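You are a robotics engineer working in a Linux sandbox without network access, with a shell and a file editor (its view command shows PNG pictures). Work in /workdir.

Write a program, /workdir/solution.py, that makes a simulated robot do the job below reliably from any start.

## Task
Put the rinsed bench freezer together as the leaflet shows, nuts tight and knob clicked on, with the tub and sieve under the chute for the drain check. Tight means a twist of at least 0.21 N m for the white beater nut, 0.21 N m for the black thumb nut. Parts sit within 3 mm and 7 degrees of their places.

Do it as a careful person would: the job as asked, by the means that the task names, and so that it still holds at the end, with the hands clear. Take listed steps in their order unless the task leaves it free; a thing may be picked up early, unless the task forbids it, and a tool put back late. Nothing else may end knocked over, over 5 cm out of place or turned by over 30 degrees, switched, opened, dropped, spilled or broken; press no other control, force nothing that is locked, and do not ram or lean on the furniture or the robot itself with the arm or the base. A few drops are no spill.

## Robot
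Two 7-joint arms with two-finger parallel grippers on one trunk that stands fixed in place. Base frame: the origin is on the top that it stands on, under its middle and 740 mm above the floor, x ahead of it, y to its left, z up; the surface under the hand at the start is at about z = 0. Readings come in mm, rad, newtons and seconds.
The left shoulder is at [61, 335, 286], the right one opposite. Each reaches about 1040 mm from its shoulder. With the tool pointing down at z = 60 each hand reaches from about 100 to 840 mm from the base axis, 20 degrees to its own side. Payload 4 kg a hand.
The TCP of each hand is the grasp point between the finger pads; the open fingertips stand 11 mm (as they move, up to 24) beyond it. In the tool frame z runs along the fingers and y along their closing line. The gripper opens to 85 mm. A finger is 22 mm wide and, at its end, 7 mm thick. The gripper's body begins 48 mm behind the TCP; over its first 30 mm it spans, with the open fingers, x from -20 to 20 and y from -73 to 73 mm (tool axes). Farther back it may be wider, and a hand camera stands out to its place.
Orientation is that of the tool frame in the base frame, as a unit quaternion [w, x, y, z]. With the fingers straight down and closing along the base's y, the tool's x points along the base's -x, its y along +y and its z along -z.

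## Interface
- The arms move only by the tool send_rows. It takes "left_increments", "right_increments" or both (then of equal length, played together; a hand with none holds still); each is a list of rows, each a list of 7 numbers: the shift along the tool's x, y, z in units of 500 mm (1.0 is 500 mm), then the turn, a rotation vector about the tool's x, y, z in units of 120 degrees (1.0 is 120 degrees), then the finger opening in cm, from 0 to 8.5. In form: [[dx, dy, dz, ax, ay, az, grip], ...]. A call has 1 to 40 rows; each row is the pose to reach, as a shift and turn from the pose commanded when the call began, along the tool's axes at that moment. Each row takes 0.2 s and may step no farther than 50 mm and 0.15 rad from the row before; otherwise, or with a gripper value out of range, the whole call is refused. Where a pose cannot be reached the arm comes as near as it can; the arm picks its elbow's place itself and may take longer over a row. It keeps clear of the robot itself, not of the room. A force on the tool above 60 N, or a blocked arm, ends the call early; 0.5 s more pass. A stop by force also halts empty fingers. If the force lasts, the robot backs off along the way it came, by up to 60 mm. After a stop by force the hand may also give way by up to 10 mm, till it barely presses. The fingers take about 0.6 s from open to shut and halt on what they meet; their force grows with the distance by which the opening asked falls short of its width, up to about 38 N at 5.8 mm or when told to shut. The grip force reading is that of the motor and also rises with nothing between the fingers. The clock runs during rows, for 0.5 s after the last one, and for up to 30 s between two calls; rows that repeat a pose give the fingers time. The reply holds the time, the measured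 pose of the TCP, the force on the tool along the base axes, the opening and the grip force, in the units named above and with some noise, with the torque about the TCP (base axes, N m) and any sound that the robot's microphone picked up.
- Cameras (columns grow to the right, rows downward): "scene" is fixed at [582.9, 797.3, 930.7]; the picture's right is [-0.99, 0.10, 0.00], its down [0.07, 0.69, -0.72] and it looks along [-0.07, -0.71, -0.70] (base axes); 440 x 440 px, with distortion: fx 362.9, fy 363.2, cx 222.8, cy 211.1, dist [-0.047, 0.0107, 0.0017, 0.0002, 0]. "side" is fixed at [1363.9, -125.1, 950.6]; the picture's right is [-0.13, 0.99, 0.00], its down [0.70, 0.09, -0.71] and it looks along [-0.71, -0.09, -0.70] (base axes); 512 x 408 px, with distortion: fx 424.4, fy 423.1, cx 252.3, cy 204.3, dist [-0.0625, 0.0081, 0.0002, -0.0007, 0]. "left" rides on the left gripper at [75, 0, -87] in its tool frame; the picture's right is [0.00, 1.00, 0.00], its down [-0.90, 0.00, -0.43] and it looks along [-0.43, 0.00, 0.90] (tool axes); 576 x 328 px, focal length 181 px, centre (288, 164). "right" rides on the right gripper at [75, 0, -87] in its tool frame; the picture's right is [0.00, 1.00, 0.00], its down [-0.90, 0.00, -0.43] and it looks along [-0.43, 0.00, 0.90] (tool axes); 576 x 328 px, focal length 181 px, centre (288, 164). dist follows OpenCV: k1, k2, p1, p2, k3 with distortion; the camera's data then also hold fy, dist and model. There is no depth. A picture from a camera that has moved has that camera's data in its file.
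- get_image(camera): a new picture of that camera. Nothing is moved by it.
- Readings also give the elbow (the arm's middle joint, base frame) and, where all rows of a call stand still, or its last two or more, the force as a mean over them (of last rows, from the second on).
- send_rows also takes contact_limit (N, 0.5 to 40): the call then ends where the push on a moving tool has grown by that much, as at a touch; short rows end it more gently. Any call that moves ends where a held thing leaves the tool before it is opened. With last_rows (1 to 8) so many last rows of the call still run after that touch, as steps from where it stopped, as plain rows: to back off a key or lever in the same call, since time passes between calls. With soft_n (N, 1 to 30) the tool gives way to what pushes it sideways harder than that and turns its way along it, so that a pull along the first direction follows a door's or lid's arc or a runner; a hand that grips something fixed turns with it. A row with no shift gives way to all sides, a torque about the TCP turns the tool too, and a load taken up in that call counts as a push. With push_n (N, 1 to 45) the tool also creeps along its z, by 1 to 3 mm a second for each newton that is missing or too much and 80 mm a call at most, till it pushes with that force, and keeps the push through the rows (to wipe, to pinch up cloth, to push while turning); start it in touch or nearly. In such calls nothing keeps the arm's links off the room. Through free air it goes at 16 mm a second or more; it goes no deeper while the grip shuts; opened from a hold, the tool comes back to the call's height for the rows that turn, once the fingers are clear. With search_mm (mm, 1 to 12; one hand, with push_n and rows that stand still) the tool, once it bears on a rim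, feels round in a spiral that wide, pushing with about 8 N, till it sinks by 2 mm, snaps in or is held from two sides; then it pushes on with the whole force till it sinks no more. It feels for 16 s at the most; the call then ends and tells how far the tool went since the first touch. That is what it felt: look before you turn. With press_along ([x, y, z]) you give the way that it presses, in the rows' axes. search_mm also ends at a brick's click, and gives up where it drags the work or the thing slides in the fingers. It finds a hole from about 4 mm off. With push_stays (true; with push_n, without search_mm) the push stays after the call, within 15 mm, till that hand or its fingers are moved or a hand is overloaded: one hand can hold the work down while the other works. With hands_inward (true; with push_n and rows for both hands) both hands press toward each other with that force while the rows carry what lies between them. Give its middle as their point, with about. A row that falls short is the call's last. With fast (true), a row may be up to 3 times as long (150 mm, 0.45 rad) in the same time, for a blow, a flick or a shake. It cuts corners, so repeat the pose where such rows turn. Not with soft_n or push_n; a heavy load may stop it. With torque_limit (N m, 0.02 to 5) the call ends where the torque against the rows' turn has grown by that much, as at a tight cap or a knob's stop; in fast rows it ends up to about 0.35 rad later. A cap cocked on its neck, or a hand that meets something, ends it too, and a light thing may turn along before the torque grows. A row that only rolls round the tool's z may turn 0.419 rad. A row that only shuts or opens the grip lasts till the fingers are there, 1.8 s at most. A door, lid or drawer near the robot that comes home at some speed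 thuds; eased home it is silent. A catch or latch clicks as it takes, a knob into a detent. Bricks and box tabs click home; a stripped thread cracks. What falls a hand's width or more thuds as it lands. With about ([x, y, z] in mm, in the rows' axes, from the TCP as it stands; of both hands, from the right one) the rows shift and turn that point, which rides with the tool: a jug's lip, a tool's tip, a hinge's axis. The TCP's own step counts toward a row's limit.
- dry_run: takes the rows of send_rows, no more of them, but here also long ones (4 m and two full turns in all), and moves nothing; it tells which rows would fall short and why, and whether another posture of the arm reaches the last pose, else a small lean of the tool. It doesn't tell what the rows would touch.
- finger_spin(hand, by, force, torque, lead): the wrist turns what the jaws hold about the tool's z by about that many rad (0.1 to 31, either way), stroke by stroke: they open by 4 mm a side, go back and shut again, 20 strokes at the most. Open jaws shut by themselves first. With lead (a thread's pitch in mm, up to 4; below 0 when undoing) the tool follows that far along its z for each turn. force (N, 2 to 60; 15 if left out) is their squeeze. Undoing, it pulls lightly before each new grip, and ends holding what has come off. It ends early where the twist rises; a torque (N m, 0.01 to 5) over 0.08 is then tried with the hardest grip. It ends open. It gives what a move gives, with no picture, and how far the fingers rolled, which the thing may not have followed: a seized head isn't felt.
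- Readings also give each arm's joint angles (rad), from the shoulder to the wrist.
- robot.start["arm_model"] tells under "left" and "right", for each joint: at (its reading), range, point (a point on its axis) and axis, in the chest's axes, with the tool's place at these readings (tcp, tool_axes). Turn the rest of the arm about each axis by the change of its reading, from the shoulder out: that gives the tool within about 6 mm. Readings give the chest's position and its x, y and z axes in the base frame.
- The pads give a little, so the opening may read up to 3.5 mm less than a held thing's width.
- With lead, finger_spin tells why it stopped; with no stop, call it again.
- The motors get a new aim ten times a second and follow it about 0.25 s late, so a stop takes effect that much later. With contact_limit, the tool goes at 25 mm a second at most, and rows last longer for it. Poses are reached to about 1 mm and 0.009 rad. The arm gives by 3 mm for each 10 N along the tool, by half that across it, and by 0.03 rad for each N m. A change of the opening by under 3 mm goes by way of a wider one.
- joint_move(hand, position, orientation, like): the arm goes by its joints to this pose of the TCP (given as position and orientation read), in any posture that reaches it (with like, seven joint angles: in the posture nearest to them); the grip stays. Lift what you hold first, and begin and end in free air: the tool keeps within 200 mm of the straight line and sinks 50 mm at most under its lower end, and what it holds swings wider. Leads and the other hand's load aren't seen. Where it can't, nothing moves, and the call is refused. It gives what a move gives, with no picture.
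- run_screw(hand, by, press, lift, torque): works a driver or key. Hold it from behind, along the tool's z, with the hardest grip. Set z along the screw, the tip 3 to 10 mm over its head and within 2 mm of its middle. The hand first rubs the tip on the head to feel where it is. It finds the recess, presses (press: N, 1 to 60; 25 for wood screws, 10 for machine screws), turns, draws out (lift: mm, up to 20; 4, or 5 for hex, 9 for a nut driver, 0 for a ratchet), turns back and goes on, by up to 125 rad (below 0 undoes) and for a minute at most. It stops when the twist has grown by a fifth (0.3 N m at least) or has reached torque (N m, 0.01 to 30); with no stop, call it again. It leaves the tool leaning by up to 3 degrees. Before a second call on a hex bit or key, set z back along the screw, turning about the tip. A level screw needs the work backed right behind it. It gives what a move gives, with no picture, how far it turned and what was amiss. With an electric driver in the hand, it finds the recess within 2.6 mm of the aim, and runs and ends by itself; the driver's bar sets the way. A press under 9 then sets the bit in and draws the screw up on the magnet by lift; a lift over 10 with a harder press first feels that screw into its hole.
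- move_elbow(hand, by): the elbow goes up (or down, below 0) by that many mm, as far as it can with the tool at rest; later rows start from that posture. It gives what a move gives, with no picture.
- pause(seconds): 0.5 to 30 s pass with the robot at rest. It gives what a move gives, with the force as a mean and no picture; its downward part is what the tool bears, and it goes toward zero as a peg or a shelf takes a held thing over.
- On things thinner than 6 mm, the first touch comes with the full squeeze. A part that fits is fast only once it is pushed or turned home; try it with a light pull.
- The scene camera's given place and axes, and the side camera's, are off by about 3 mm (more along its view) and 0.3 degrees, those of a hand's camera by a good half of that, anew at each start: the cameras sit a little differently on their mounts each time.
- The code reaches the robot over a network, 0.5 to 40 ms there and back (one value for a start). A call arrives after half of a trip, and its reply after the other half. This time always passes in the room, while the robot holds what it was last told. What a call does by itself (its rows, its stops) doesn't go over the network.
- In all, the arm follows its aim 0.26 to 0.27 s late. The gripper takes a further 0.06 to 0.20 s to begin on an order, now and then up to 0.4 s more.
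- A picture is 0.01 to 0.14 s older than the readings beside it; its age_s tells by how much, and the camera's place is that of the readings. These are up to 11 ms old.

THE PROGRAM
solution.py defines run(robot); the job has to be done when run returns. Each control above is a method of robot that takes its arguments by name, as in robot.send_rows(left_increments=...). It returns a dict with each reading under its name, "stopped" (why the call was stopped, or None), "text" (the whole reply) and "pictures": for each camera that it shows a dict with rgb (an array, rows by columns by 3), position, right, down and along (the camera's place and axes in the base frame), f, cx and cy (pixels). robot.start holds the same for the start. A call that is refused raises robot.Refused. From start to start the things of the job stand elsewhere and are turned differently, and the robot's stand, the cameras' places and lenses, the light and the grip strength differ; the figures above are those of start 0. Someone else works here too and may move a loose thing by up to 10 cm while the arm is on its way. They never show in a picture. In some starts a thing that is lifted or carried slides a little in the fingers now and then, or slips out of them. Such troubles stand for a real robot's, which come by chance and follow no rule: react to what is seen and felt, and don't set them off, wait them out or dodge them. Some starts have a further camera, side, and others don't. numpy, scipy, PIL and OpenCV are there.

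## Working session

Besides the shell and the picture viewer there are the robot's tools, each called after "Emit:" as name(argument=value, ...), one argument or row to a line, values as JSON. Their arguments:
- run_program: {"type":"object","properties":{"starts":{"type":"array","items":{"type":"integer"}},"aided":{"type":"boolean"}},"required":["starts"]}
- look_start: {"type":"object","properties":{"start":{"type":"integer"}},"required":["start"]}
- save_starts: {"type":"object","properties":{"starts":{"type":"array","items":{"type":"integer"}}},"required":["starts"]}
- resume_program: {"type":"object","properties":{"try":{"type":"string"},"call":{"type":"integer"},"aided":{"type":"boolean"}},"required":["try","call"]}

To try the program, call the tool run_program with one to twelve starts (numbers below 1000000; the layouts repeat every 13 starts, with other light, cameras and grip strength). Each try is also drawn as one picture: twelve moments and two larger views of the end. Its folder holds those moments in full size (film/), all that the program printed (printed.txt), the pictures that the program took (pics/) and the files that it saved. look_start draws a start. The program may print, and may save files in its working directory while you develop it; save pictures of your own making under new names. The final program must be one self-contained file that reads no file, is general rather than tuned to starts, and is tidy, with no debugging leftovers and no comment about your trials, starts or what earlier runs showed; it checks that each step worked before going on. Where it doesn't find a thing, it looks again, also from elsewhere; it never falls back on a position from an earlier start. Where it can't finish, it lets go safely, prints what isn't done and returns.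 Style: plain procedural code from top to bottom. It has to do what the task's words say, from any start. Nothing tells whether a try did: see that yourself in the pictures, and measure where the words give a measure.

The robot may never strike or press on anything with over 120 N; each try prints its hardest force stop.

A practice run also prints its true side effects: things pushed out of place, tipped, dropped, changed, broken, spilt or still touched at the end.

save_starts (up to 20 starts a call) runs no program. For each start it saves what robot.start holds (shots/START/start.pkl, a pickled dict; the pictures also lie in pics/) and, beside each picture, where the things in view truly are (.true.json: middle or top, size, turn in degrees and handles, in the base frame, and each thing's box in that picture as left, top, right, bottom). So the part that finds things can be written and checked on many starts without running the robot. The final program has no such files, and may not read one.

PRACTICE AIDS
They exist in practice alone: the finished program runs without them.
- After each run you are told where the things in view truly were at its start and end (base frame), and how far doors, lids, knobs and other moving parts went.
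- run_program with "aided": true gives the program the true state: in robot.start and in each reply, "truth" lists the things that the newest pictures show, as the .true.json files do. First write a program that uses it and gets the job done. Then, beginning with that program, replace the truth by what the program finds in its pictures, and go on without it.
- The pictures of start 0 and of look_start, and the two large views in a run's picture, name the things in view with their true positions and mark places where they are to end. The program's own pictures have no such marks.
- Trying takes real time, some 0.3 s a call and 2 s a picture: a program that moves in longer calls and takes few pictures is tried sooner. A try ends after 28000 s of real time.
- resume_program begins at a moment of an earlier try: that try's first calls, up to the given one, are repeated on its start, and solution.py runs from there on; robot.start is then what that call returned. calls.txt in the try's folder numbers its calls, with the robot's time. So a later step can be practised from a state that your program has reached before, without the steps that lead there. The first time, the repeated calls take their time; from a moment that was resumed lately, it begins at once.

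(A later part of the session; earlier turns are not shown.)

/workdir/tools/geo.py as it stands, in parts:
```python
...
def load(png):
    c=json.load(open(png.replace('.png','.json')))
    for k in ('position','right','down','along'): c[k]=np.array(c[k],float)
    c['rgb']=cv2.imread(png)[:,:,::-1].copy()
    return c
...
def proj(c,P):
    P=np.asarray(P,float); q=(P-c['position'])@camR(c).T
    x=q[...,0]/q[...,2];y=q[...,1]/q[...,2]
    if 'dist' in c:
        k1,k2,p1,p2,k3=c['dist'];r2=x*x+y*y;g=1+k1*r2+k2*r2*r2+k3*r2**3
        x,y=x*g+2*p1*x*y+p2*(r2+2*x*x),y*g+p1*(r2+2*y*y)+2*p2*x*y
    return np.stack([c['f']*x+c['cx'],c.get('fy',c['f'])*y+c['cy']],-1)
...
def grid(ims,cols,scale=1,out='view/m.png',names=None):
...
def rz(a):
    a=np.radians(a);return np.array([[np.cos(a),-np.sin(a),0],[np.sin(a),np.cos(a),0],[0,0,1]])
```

View /workdir/view/m.png

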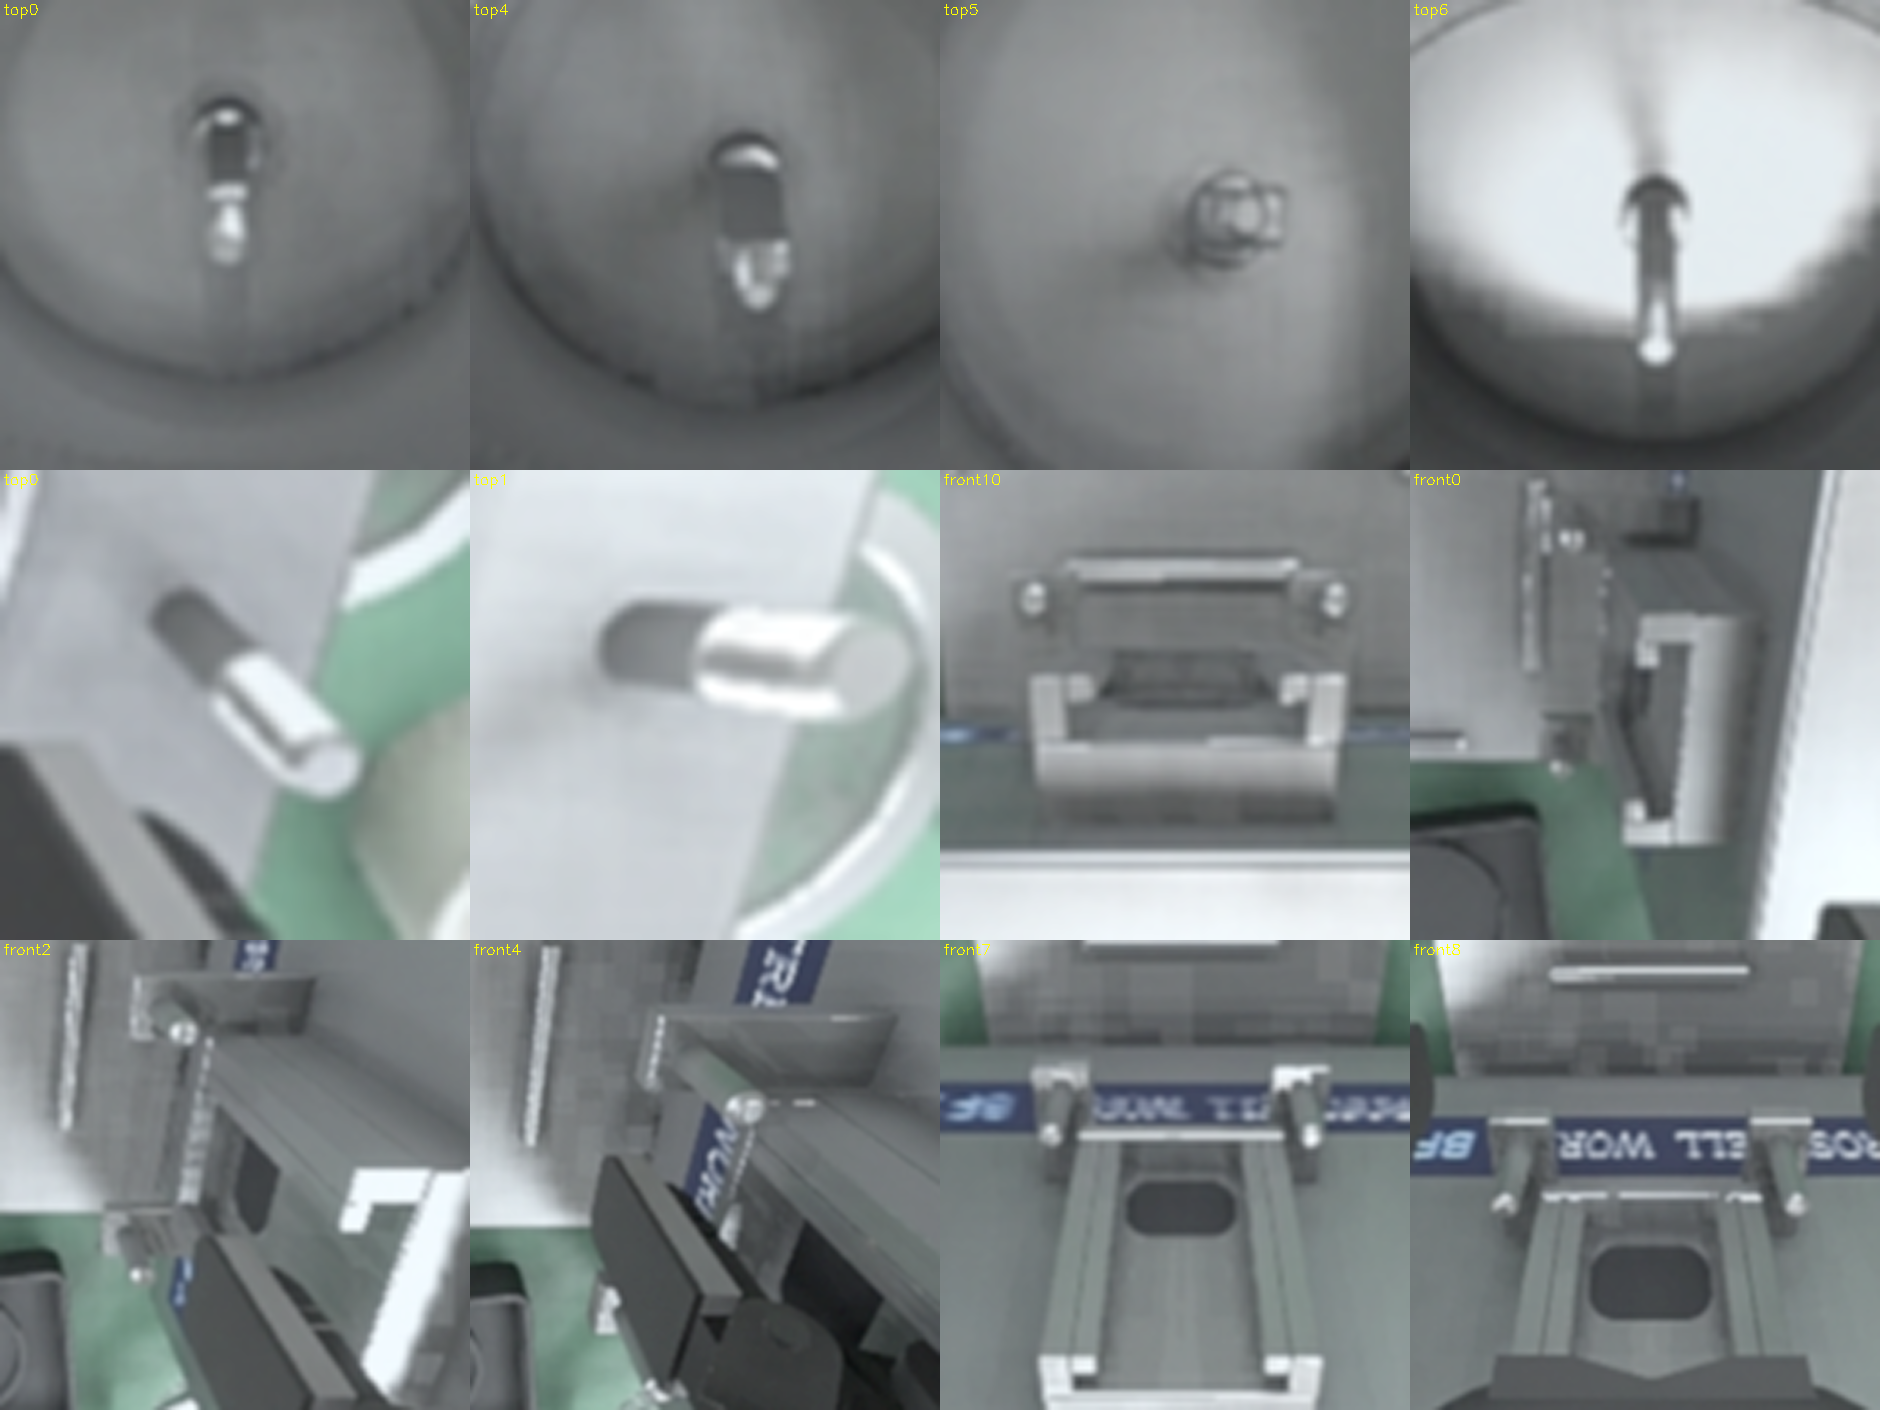

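```bash
cd /workdir; cat > tools/meas.py <<'E'
import numpy as np,cv2,pickle
from scipy.spatial.transform import Rotation as Rot
from geo import grid,rz
def mkview(p):
    M=np.array([p['right'],p['down'],p['along']],float);u,s,v=np.linalg.svd(M)
    img=cv2.GaussianBlur(p['rgb'].astype(np.float32),(0,0),0.5)
    return dict(R=u@v,C=np.array(p['position'],float),f=p['f'],c=np.array([p['cx']-.5,p['cy']-.5]),img=img,rgb=p['rgb'])
def fixed(v,m):
    return dict(v,R=Rot.from_rotvec(np.radians(m[3:6])).as_matrix()@v['R'],C=v['C']+v['R'].T@np.array(m[:3]))
def project(v,P):
    q=(P-v['C'])@v['R'].T
    return q[...,:2]/np.maximum(q[...,2:],1)*v['f']+v['c']
def ray(v,uv):
    d=np.r_[(np.array(uv)-v['c'])/v['f'],1]@v['R'];return d/np.linalg.norm(d)
def tri(obs):
    A=np.zeros((3,3));b=np.zeros(3)
    for c,uv in obs:
        d=ray(c,uv);M=np.eye(3)-np.outer(d,d);A+=M;b+=M@c['C']
    X=np.linalg.solve(A,b)
    return X,[np.round(project(c,X)-uv,1) for c,uv in obs]
def circle(r,z,x=0,y=0,n=40,a0=0,a1=360):
    a=np.radians(a0+(a1-a0)*(np.arange(n)+.5)/n)
    return np.c_[x+r*np.cos(a),y+r*np.sin(a),z+0*a,-np.sin(a),np.cos(a),0*a]
def line(a,b,n=12,m=0.08):
    a=np.array(a,float);b=np.array(b,float);t=np.linspace(m,1-m,n)[:,None]
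    return np.c_[a+(b-a)*t,np.tile((b-a)/np.linalg.norm(b-a),(n,1))]
def rect(x0,x1,y0,y1,z,n=12,m=0.1):
    c=[(x0,y0,z),(x1,y0,z),(x1,y1,z),(x0,y1,z)]
    return np.vstack([line(c[i],c[(i+1)%4],n,m) for i in range(4)])
def place(E,x,y,a,z=0):
    R=rz(a);return np.c_[E[:,:3]@R.T+[x,y,z],E[:,3:]@R.T]
def fingers(uv):
    du=np.abs(uv[:,0]-287.5)
    return (uv[:,1]>186)&(du>52)|(uv[:,1]>262)
def search(v,E,reach):
    uv=project(v,E[:,:3]);t=project(v,E[:,:3]+E[:,3:]*.1)-uv;t/=np.linalg.norm(t,axis=1,keepdims=True)+1e-9
    n=np.c_[-t[:,1],t[:,0]];s=np.arange(-reach-1,reach+1.01,.25)
    prof=0
    for k in(-1,0,1):
        g=(uv[:,None]+n[:,None]*s[None,:,None]+t[:,None]*k*.8).astype(np.float32)
        prof=prof+cv2.remap(v['img'],g[...,0],g[...,1],cv2.INTER_CUBIC)/3
    G=np.linalg.norm(prof[:,4:]-prof[:,:-4],axis=2);s=s[2:-2]
    pk=(G[:,1:-1]>=G[:,2:])&(G[:,1:-1]>G[:,:-2])
    sc=pk*np.sqrt(G[:,1:-1])*np.exp(-.5*(s[1:-1]/reach*1.3)**2);i=sc.argmax(1)+1;r=np.arange(len(i))
    a,b,c=G[r,i-1],G[r,i],G[r,i+1];off=s[i]+.25*np.clip(.5*(a-c)/np.minimum(a-2*b+c,-1e-6),-1,1)
    ok=(sc.max(1)>0)&(uv[:,0]>4)&(uv[:,0]<571)&(uv[:,1]>4)&~fingers(uv)&(((E[:,:3]-v['C'])@v['R'][2])>20)
    return uv,n,off,ok*np.clip((b-5)/20,0,1)
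def fit(views,model,P,free,reaches=(5,3,2,1.5,1.5),sig={},verbose=True):
    """model(P,k,view)->edges in world; P dict; mount = m0..m5"""
    P=dict(P);P0=dict(P)
    def V(P): 
        m=[P.get(f'm{i}',0) for i in range(6)];return {k:dict(fixed(v,m),f=v['f']*P.get('fs',1)) for k,v in views.items()}
    for reach in reaches:
        vs=V(P);M={k:search(v,model(P,k,v),reach) for k,v in vs.items()}
        tgt=np.concatenate([(m[0]*m[1]).sum(1)+m[2] for m in M.values()]);w0=np.concatenate([m[3] for m in M.values()])
        def f(P): return np.concatenate([(project(v,model(P,k,v)[:,:3])*M[k][1]).sum(1) for k,v in V(P).items()])
        y=f(P);J=np.array([(f({**P,n:P.get(n,0)+1e-3})-y)/1e-3 for n in free]).T
        d=np.zeros(len(free));pr=np.array([0.3/sig.get(n,20) for n in free])**2;x0=np.array([P0.get(n,0)-P.get(n,0) for n in free])
        for it in range(8):
            r=tgt-y-J@d;w=w0/(1+(r/max(.3,reach/(2+it)))**2)
            H=J.T@(J*w[:,None])+np.diag(pr);d=np.linalg.solve(H,J.T@(w*(tgt-y))+pr*x0)
        for n,x in zip(free,d):P[n]=P.get(n,0)+x
    sd=np.sqrt(np.diag(np.linalg.inv(H)))*.3
    if verbose: print(' '.join(f'{n}={P[n]:.2f}({s:.2f})' for n,s in zip(free,sd)),'| med res',np.median(np.abs(r[w0>.5])).round(3))
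    return P,V(P)
def draw(v,E,r=None,size=480,centre=None,gamma=0.8):
    uv=project(v,E[:,:3])
    c=(uv.max(0)+uv.min(0))/2 if centre is None else project(v,np.array(centre,float))
    if r is None: r=(uv.max(0)-uv.min(0)).max()/2+8
    s=size/(2*r);A=np.array([[s,0,size/2-s*c[0]],[0,s,size/2-s*c[1]]])
    im=cv2.warpAffine(v['rgb'],A,(size,size),flags=cv2.INTER_CUBIC);im=(255*(im/255.)**gamma).astype(np.uint8)
    for p in uv@A[:,:2].T+A[:,2]:
        if np.abs(p).max()<1e4: cv2.circle(im,(int(p[0]*16),int(p[1]*16)),18,(255,0,0),-1,cv2.LINE_AA,4)
    return im
def orthov(v,o,yaw,z,xr,yr,res,step=5,gamma=.8):
    # picture: right = +y, down = +x of the part's frame
    xs=np.arange(xr[0],xr[1],res);ys=np.arange(yr[0],yr[1],res);Y,X=np.meshgrid(ys,xs)
    P=np.stack([X,Y,z+0*X],-1)@rz(yaw).T+[o[0],o[1],0];uv=project(v,P).astype(np.float32)
    im=cv2.remap(v['rgb'],uv[...,0],uv[...,1],cv2.INTER_CUBIC);im=(255*(im/255.)**gamma).astype(np.uint8)
    for x in range(int(np.ceil(xr[0]/step))*step,int(xr[1])+1,step):
        for y in range(int(np.ceil(yr[0]/step))*step,int(yr[1])+1,step):
            cv2.circle(im,(int(round((y-yr[0])/res)),int(round((x-xr[0])/res))),1,(255,0,0) if x%(2*step)==0 and y%(2*step)==0 else (0,0,255),-1)
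        if x%(2*step)==0: cv2.putText(im,str(x),(0,int((x-xr[0])/res)+4),0,.38,(255,255,0),1)
    for y in range(int(np.ceil(yr[0]/step/2))*step*2,int(yr[1])+1,step*2): cv2.putText(im,str(y),(int((y-yr[0])/res)-8,im.shape[0]-3),0,.38,(255,255,0),1)
    return im
E
cat > /tmp/a.py <<'E'
import sys;sys.path.insert(0,'tools')
from meas import *
V={k:mkview(v) for k,v in pickle.load(open('v004.pkl','rb')).items()}
n=['top0','top2','top4','top6','top7','front10']
grid([orthov(V[k],(398,-166),44.7,172,(-160,110),(-125,125),0.42,10) for k in n],3,names=n)
E
python3 /tmp/a.py
```

```text
(no output)
```

View /workdir/view/m.png

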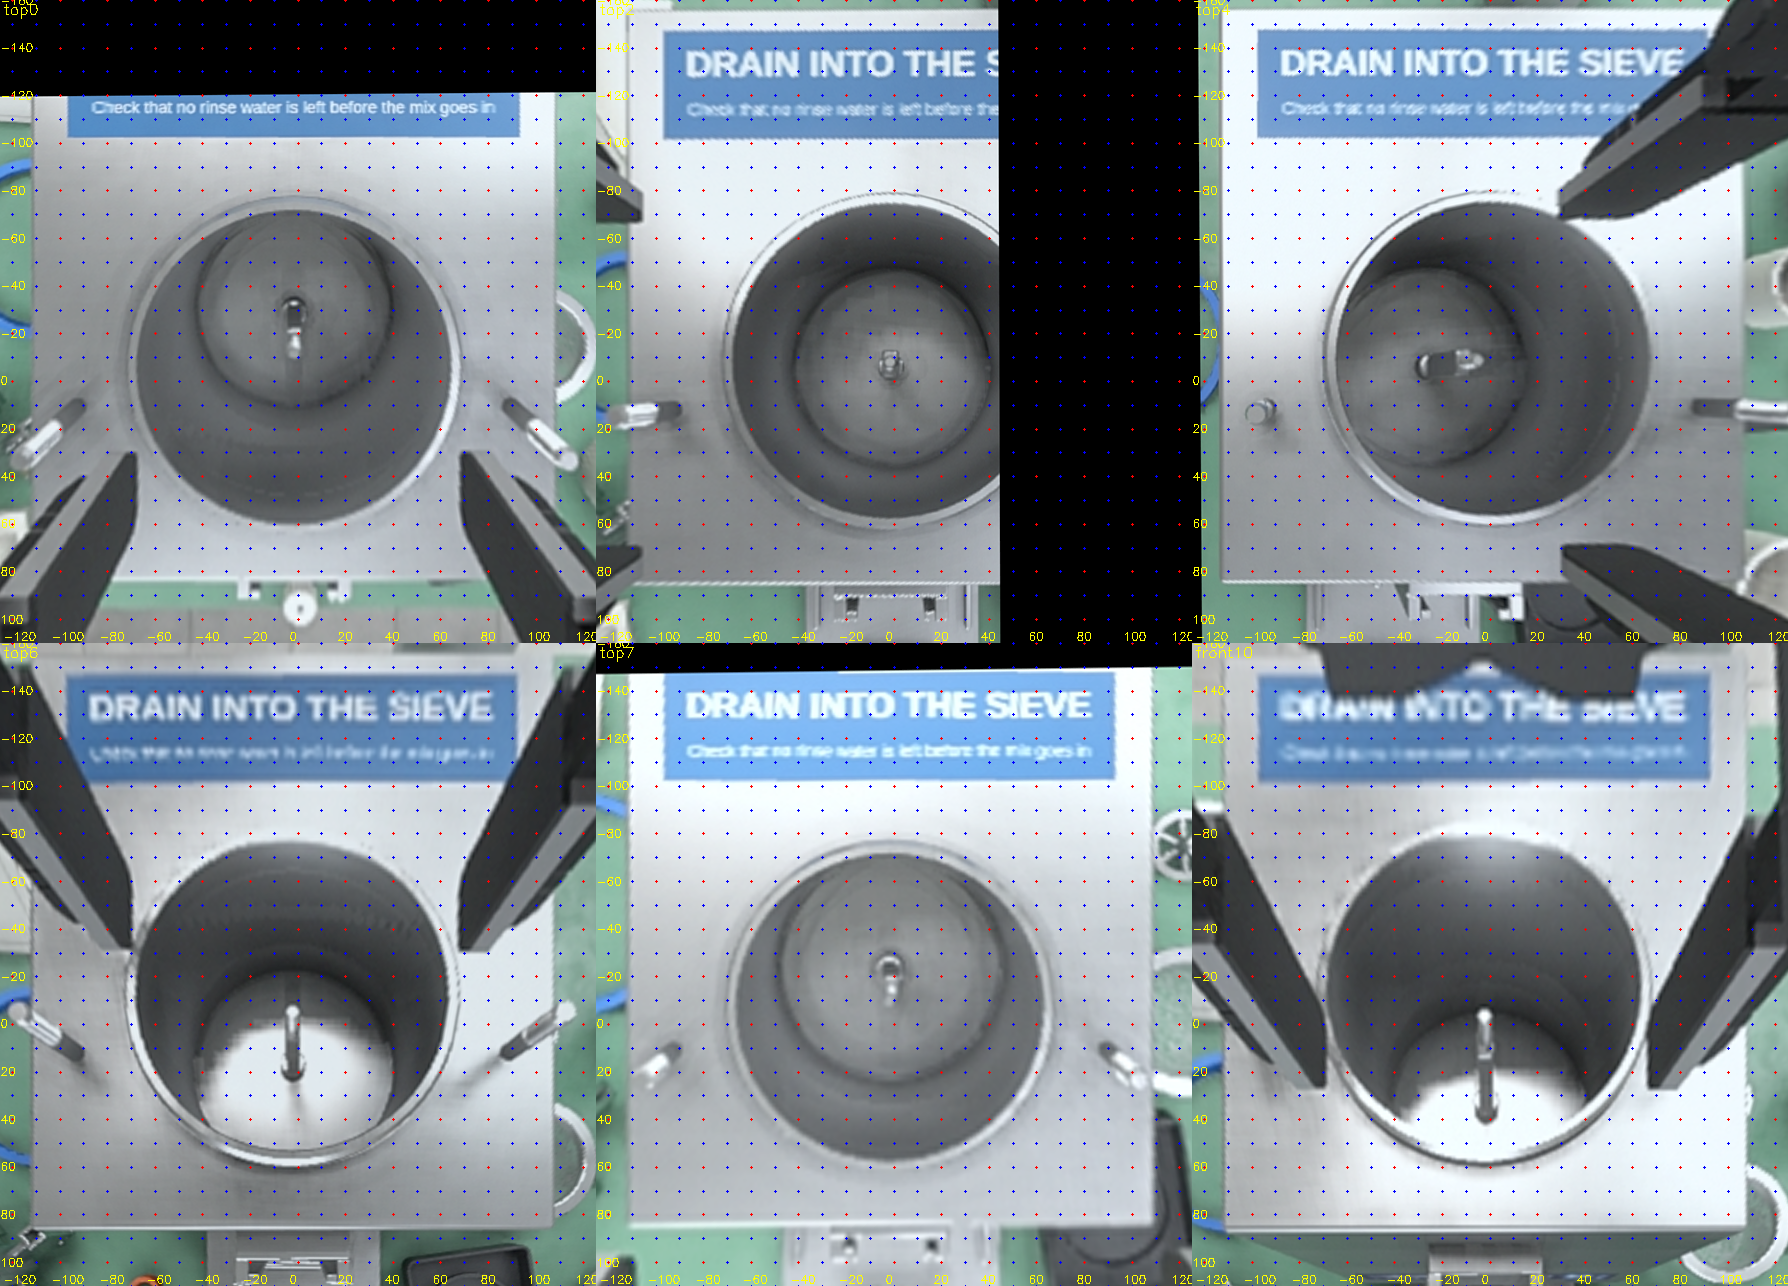

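```bash
cd /workdir; cat > /tmp/a.py <<'E'
import sys;sys.path.insert(0,'tools')
from meas import *
V={k:mkview(v) for k,v in pickle.load(open('v004.pkl','rb')).items()}
o=np.array([398,-166,0])+rz(44.7)@[-8,-1.5,0]
P=dict(x=o[0],y=o[1],a=44.7,zt=172,xf=92,xb=-148,w=110,l0=-139.5,l1=-94.5,lw=95,ri=64,zr=177,zb=100,px=240,pw=72,pz=2)
def model(P,k,v):
    E=[]
    if k.startswith('top') or k in('front10','front0'):
        E+=[rect(P['xb'],P['xf'],-P['w'],P['w'],P['zt'],30),rect(P['l0'],P['l1'],-P['lw'],P['lw'],P['zt'],30),circle(P['ri'],P['zr'],n=80)]
    else: E+=[line((P['px'],-P['pw'],P['pz']),(P['px'],P['pw'],P['pz']),30)]+[line((130,s*P['pw'],P['pz']),(P['px'],s*P['pw'],P['pz']),20) for s in(1,-1)]
    return place(np.vstack(E),P['x'],P['y'],P['a'])
T={k:v for k,v in V.items() if k.startswith('top') or k in('front10','front0')}
M=['m0','m1','m2','m3','m4','m5'];sig=dict(m0=2,m1=2,m2=2,m3=.2,m4=.2,m5=.2)
P,W=fit(T,model,P,['x','y','a','zt','xf','xb','w','l0','l1','lw','ri','zr']+M,(6,4,3,2,1.5,1.5),sig)
fit(T,model,dict(P,fs=1),['x','y','a','zt','xf','xb','w','l0','l1','lw','ri','zr','fs']+M,(1.5,1.5),sig)
for k in T: 
    print(k,end=' ');fit({k:T[k]},model,P,['x','y','a'],(2,1.5))
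W={k:fixed(v,[P[m] for m in M]) for k,v in V.items()}
pickle.dump((P,W),open('w004.pkl','wb'))
n=['front2','front4','front7','front8','front9','front10']
grid([orthov(W[k],(P['x'],P['y']),P['a'],2,(80,270),(-90,90),0.3,10) for k in n],3,names=n)
E
python3 /tmp/a.py
```

```text
x=393.23(0.02) y=-173.60(0.02) a=44.98(0.01) zt=172.11(1.54) xf=93.79(0.04) xb=-147.52(0.06) w=109.50(0.04) l0=-138.99(0.06) l1=-93.32(0.04) lw=94.87(0.03) ri=62.69(0.02) zr=180.03(1.54) m0=-0.76(0.04) m1=0.57(0.67) m2=0.06(1.39) m3=0.02(0.01) m4=-0.11(0.01) m5=0.11(0.01) | med res 0.169
x=393.21(0.02) y=-173.61(0.02) a=44.98(0.01) zt=172.55(1.54) xf=93.83(0.04) xb=-147.54(0.06) w=109.52(0.03) l0=-139.00(0.06) l1=-93.34(0.04) lw=94.89(0.03) ri=62.71(0.02) zr=180.45(1.54) fs=1.00(0.00) m0=-0.75(0.04) m1=0.79(0.67) m2=0.16(1.39) m3=-0.01(0.01) m4=-0.11(0.01) m5=0.11(0.01) | med res 0.166
top0 x=393.30(0.03) y=-173.70(0.04) a=44.85(0.03) | med res 0.188
top1 x=393.22(0.04) y=-173.52(0.04) a=44.94(0.06) | med res 0.125
top2 x=393.22(0.04) y=-173.91(0.04) a=45.03(0.03) | med res 0.126
top3 x=393.28(0.03) y=-173.42(0.03) a=45.02(0.02) | med res 0.125
top4 x=393.36(0.03) y=-173.64(0.03) a=44.93(0.02) | med res 0.114
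top5 x=393.30(0.04) y=-173.69(0.04) a=45.03(0.03) | med res 0.077
front0 x=393.08(0.04) y=-173.61(0.04) a=45.04(0.05) | med res 0.16
front10 x=393.13(0.07) y=-173.47(0.08) a=45.01(0.07) | med res 0.107
top6 x=393.51(0.04) y=-173.25(0.04) a=44.89(0.04) | med res 0.314
top7 x=393.35(0.05) y=-173.46(0.05) a=44.92(0.03) | med res 0.118
```

View /workdir/view/m.png

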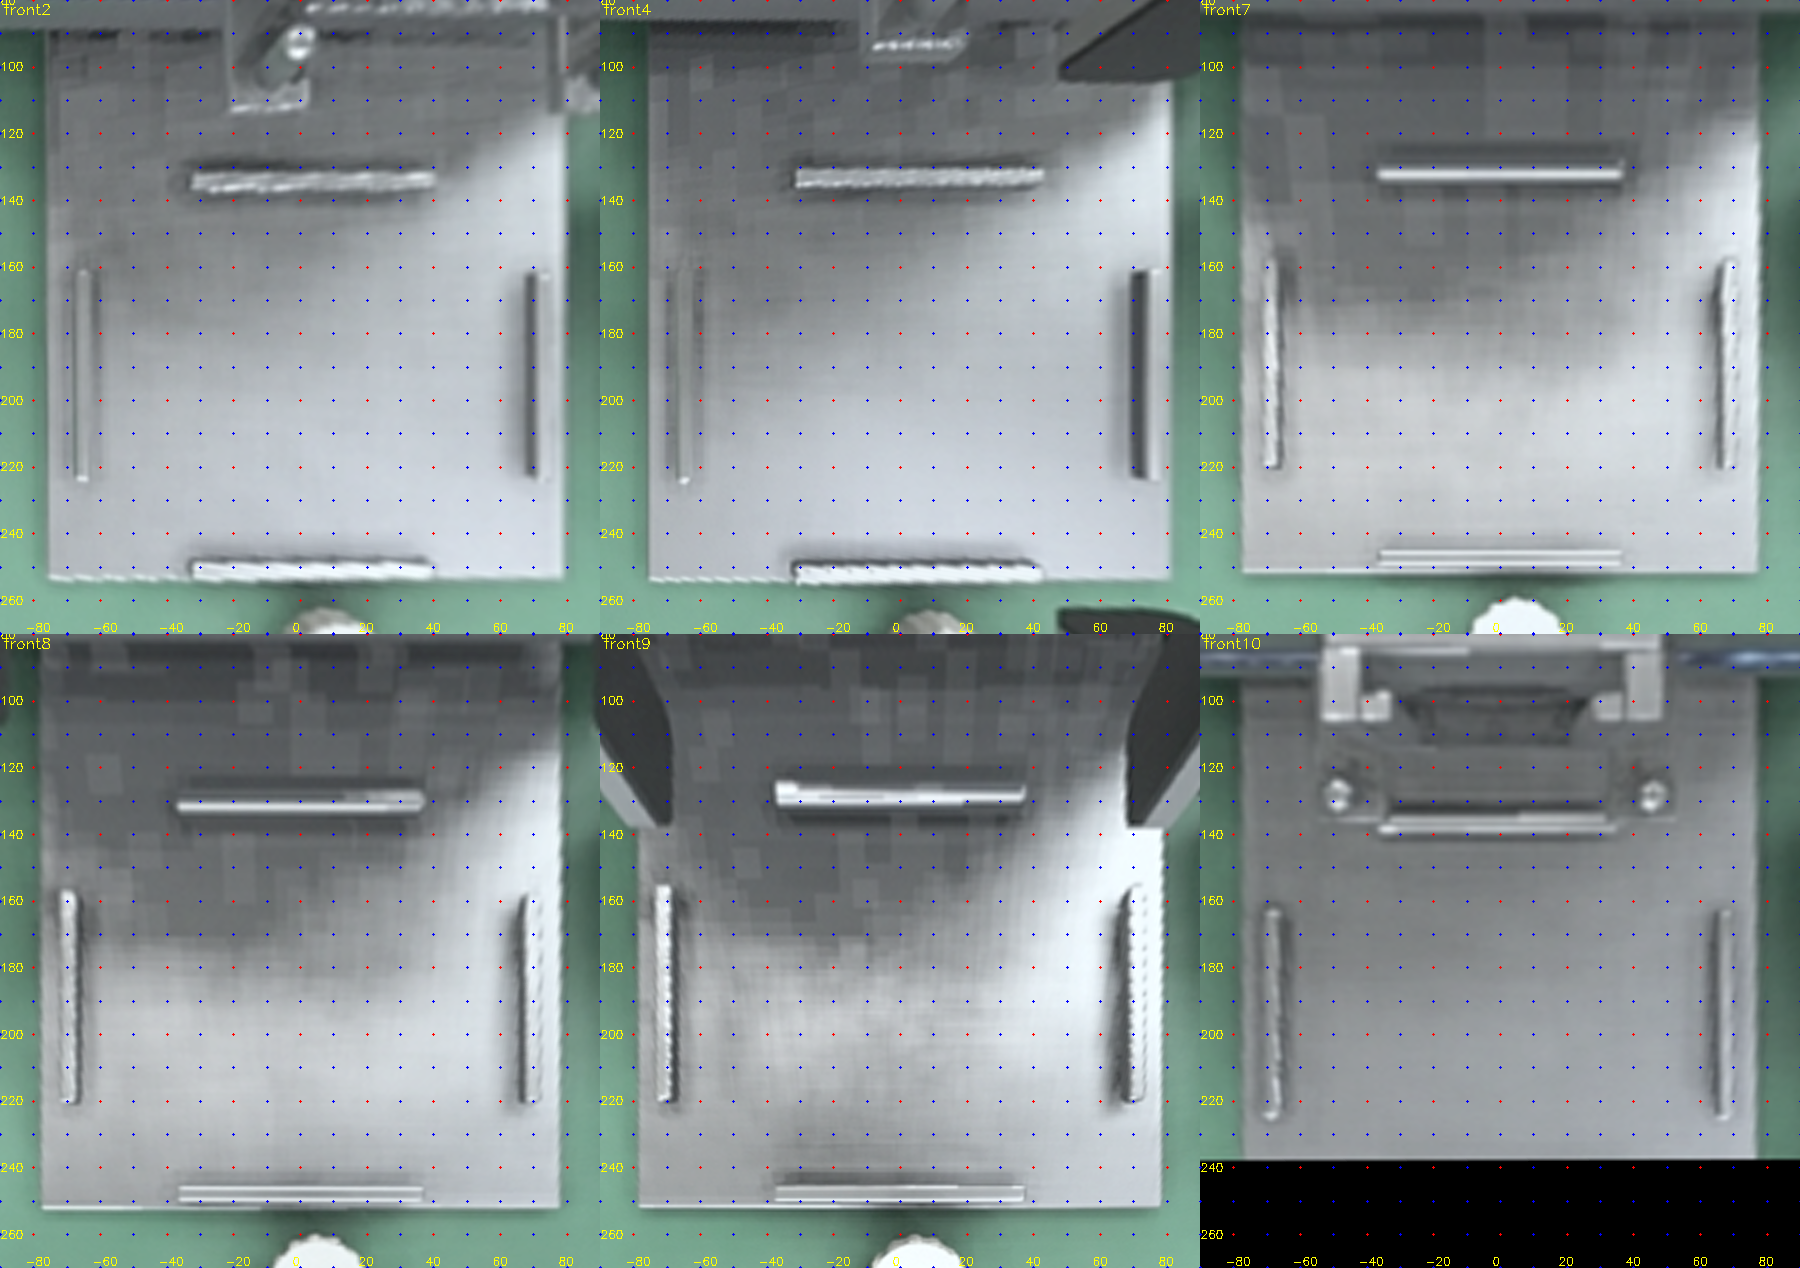

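```bash
cd /workdir; cat > /tmp/a.py <<'E'
import sys;sys.path.insert(0,'tools')
from meas import *
P,W=pickle.load(open('w004.pkl','rb'))
O=np.array([398.,-166,0]);F=rz(44.7);o=np.array([P['x'],P['y'],0])
V0=pickle.load(open('v004.pkl','rb'))
import geo
def px(k,p,r,x,y):
    u,v=geo.proj(V0[k],O+F@np.array(p,float)).astype(int)
    return W[k],np.array([u+((x%470+.5)/470-.5)*2*r,v+((y%470+.5)/470-.5)*2*r])
t0=lambda x,y:px('top0',(0,0,135),40,x,y);t4=lambda x,y:px('top4',(0,0,135),40,x,y);t5=lambda x,y:px('top5',(0,0,135),40,x,y);t6=lambda x,y:px('top6',(0,0,135),40,x,y)
s0=lambda x,y:px('top0',(15,90,185),30,x,y);s1=lambda x,y:px('top1',(15,90,185),30,x,y)
f10=lambda x,y:px('front10',(105,0,130),45,x,y);f0=lambda x,y:px('front0',(105,0,130),50,x,y);f2=lambda x,y:px('front2',(105,0,105),65,x,y);f4=lambda x,y:px('front4',(105,0,75),75,x,y);f7=lambda x,y:px('front7',(105,0,100),60,x,y);f8=lambda x,y:px('front8',(105,0,80),70,x,y)
def T(n,*obs):
    X,e=tri(obs);print(n,((X-o)@rz(P['a'])).round(1),e)
T('shaft top',t0(226,246),t4(760,291),t5(1245,213),t6(1657,349))
T('bar top',t0(227,205),t4(755,260),t5(1243,213))
T('stud top',s0(320,765),s1(862,664))
T('stud shoulder',s0(240,675),s1(740,657))
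T('pin -y',f10(1033,598),f0(1572,538),f2(183,1031),f4(745,1107),f7(1312,1134),f8(1797,1204)) 
T('pin -y',f10(1335,600),f0(1572,538),f2(183,1031),f4(745,1107),f7(1312,1134),f8(1797,1204)) 
T('pin +y',f10(1033,598),f0(1562,770),f2(141,1274),f7(1051,1134),f8(1504,1203)) 
T('guide corner -y',f10(1346,674),f0(1641,617),f2(346,1169),f7(1322,1356))
T('guide corner +y',f10(1031,676),f0(1625,845),f7(1041,1356))
T('bracket corner -y',f2(133,977),f4(655,1015),f7(1328,1067),f8(1812,1119))
T('floor corner -y',f2(210,1040),f7(1282,1133),f8(1762,1196))
n=['front0','front1','front10','front7']
grid([orthov(W[k],o,P['a'],150,(85,135),(-40,40),0.17,5) for k in n],4,names=n)
E
python3 /tmp/a.py
```

```text
shaft top [-3.000e-01 -1.000e-01  1.658e+02] [array([0. , 0.2]), array([-0.1,  0. ]), array([0.6, 0.2]), array([ 0.2, -0.3])]
bar top [-8.0e-01  1.0e-01  1.5e+02] [array([0.1, 0.9]), array([ 0.5, -0.8]), array([0.3, 0.9])]
stud top [ 19.4  89.9 204.5] [array([0.2, 0.1]), array([-0.3, -0. ])]
stud shoulder [ 20.3  92.  185.9] [array([0.8, 0.2]), array([-1.1, -0.1])]
pin -y [131.8 -21.2 106.2] [array([48. , -0.2]), array([-0.8,  9.8]), array([-2.3, 14.5]), array([-5.7, 20.7]), array([-11.3,   0.7]), array([-14.5,   1.3])]
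pin -y [131.3 -32.3 104.7] [array([-0., -0.]), array([-0. ,  0.2]), array([0.1, 0.2]), array([-0.3, -0.6]), array([0., 0.]), array([0.2, 0.1])]
pin +y [131.4  32.  104.4] [array([-0. ,  0.3]), array([-0.1, -0.4]), array([0. , 0.5]), array([-0.2, -0.3]), array([0.3, 0.2])]
guide corner -y [121.4 -26.7 153.4] [array([-0.6, -0.3]), array([-0.5, -0.4]), array([ 1.6, -0.1]), array([-0.1,  0. ])]
guide corner +y [120.7  26.7 153.4] [array([-0.3,  0.2]), array([-0.3, -0.6]), array([-0.4,  0.6])]
bracket corner -y [137.8 -39.4  85.8] [array([0.2, 0.1]), array([0.4, 0.4]), array([ 0.2, -0.5]), array([0. , 0.1])]
floor corner -y [120.9 -27.1  93.5] [array([-0.3, -0.2]), array([0. , 0.4]), array([-0.2, -0.2])]
```

View /workdir/view/m.png

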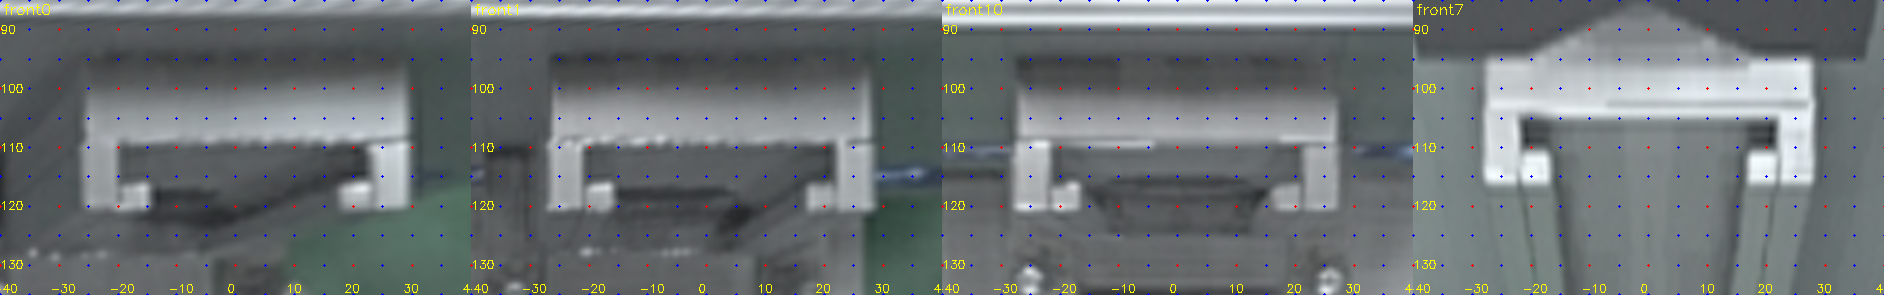

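```bash
cd /workdir; cat > /tmp/a.py <<'E'
import sys;sys.path.insert(0,'tools')
from meas import *
V={k:mkview(v) for k,v in pickle.load(open('v005.pkl','rb')).items()}
ims=[];N=[]
for k in ['-90','top','0','90']:
    ims.append(orthov(V['small beater466_'+k],(490,-466),151,52,(-60,60),(-60,60),0.26,5));N.append(k)
for k in ['-90','top','0','90']:
    ims.append(orthov(V['barrel lid685_'+k],(383,-685),20,3,(-120,120),(-120,120),0.52,10));N.append(k)
for k in ['-90','top','0','90']:
    ims.append(orthov(V['outlet chute_'+k],(371,101),121,27,(-45,45),(-45,45),0.195,5));N.append(k)
grid(ims,4,names=N)
E
python3 /tmp/a.py
```

```text
(no output)
```

View /workdir/view/m.png

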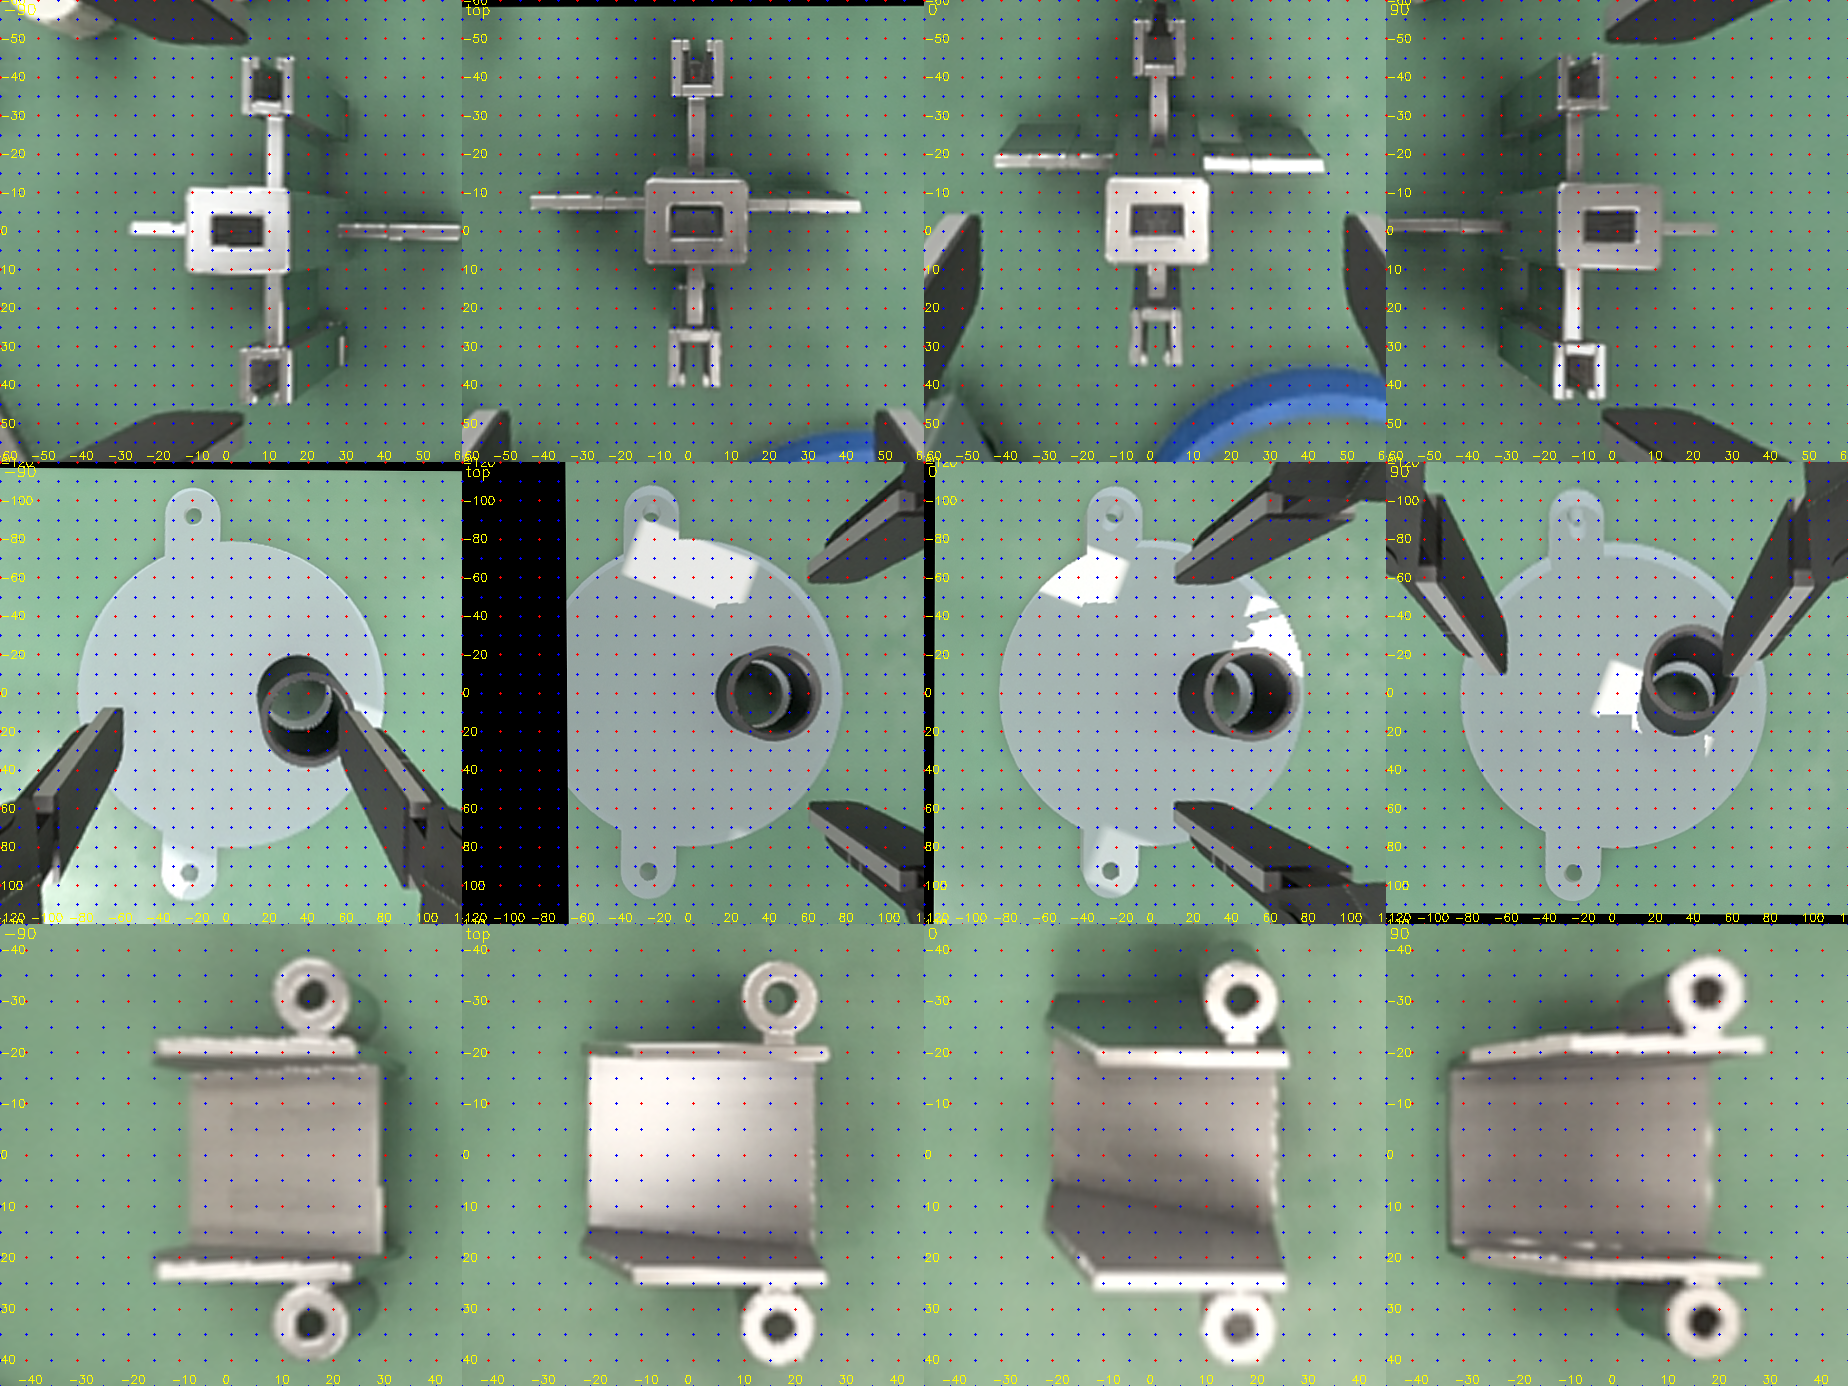

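Emit:
save_starts(
  starts=[13,14,15,16,17,18,19,20,21,22,23,24,25,26,27,28,29,30,31,32],
)

```text
shots/13: start.pkl, pics/000_scene.true.json, pics/000_right.true.json, pics/000_left.true.json, pics/000_side.true.json
shots/14: start.pkl, pics/000_scene.true.json, pics/000_right.true.json, pics/000_left.true.json, pics/000_side.true.json
shots/15: start.pkl, pics/000_scene.true.json, pics/000_right.true.json, pics/000_left.true.json, pics/000_side.true.json
shots/16: start.pkl, pics/000_scene.true.json, pics/000_right.true.json, pics/000_left.true.json, pics/000_side.true.json
shots/17: start.pkl, pics/000_scene.true.json, pics/000_right.true.json, pics/000_left.true.json, pics/000_side.true.json
shots/18: start.pkl, pics/000_scene.true.json, pics/000_right.true.json, pics/000_left.true.json, pics/000_side.true.json
shots/19: start.pkl, pics/000_scene.true.json, pics/000_right.true.json, pics/000_left.true.json, pics/000_side.true.json
shots/20: start.pkl, pics/000_scene.true.json, pics/000_right.true.json, pics/000_left.true.json, pics/000_side.true.json
shots/21: start.pkl, pics/000_scene.true.json, pics/000_right.true.json, pics/000_left.true.json, pics/000_side.true.json
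shots/22: start.pkl, pics/000_scene.true.json, pics/000_right.true.json, pics/000_left.true.json, pics/000_side.true.json
shots/23: start.pkl, pics/000_scene.true.json, pics/000_right.true.json, pics/000_left.true.json, pics/000_side.true.json
shots/24: start.pkl, pics/000_scene.true.json, pics/000_right.true.json, pics/000_left.true.json, pics/000_side.true.json
shots/25: start.pkl, pics/000_scene.true.json, pics/000_right.true.json, pics/000_left.true.json, pics/000_side.true.json
shots/26: start.pkl, pics/000_scene.true.json, pics/000_right.true.json, pics/000_left.true.json, pics/000_side.true.json
shots/27: start.pkl, pics/000_scene.true.json, pics/000_right.true.json, pics/000_left.true.json, pics/000_side.true.json
shots/28: start.pkl, pics/000_scene.true.json, pics/000_right.true.json, pics/000_left.true.json, pics/000_side.true.json
shots/29: start.pkl, pics/000_scene.true.json, pics/000_right.true.json, pics/000_left.true.json, pics/000_side.true.json
shots/30: start.pkl, pics/000_scene.true.json, pics/000_right.true.json, pics/000_left.true.json, pics/000_side.true.json
shots/31: start.pkl, pics/000_scene.true.json, pics/000_right.true.json, pics/000_left.true.json, pics/000_side.true.json
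shots/32: start.pkl, pics/000_scene.true.json, pics/000_right.true.json, pics/000_left.true.json, pics/000_side.true.json
```

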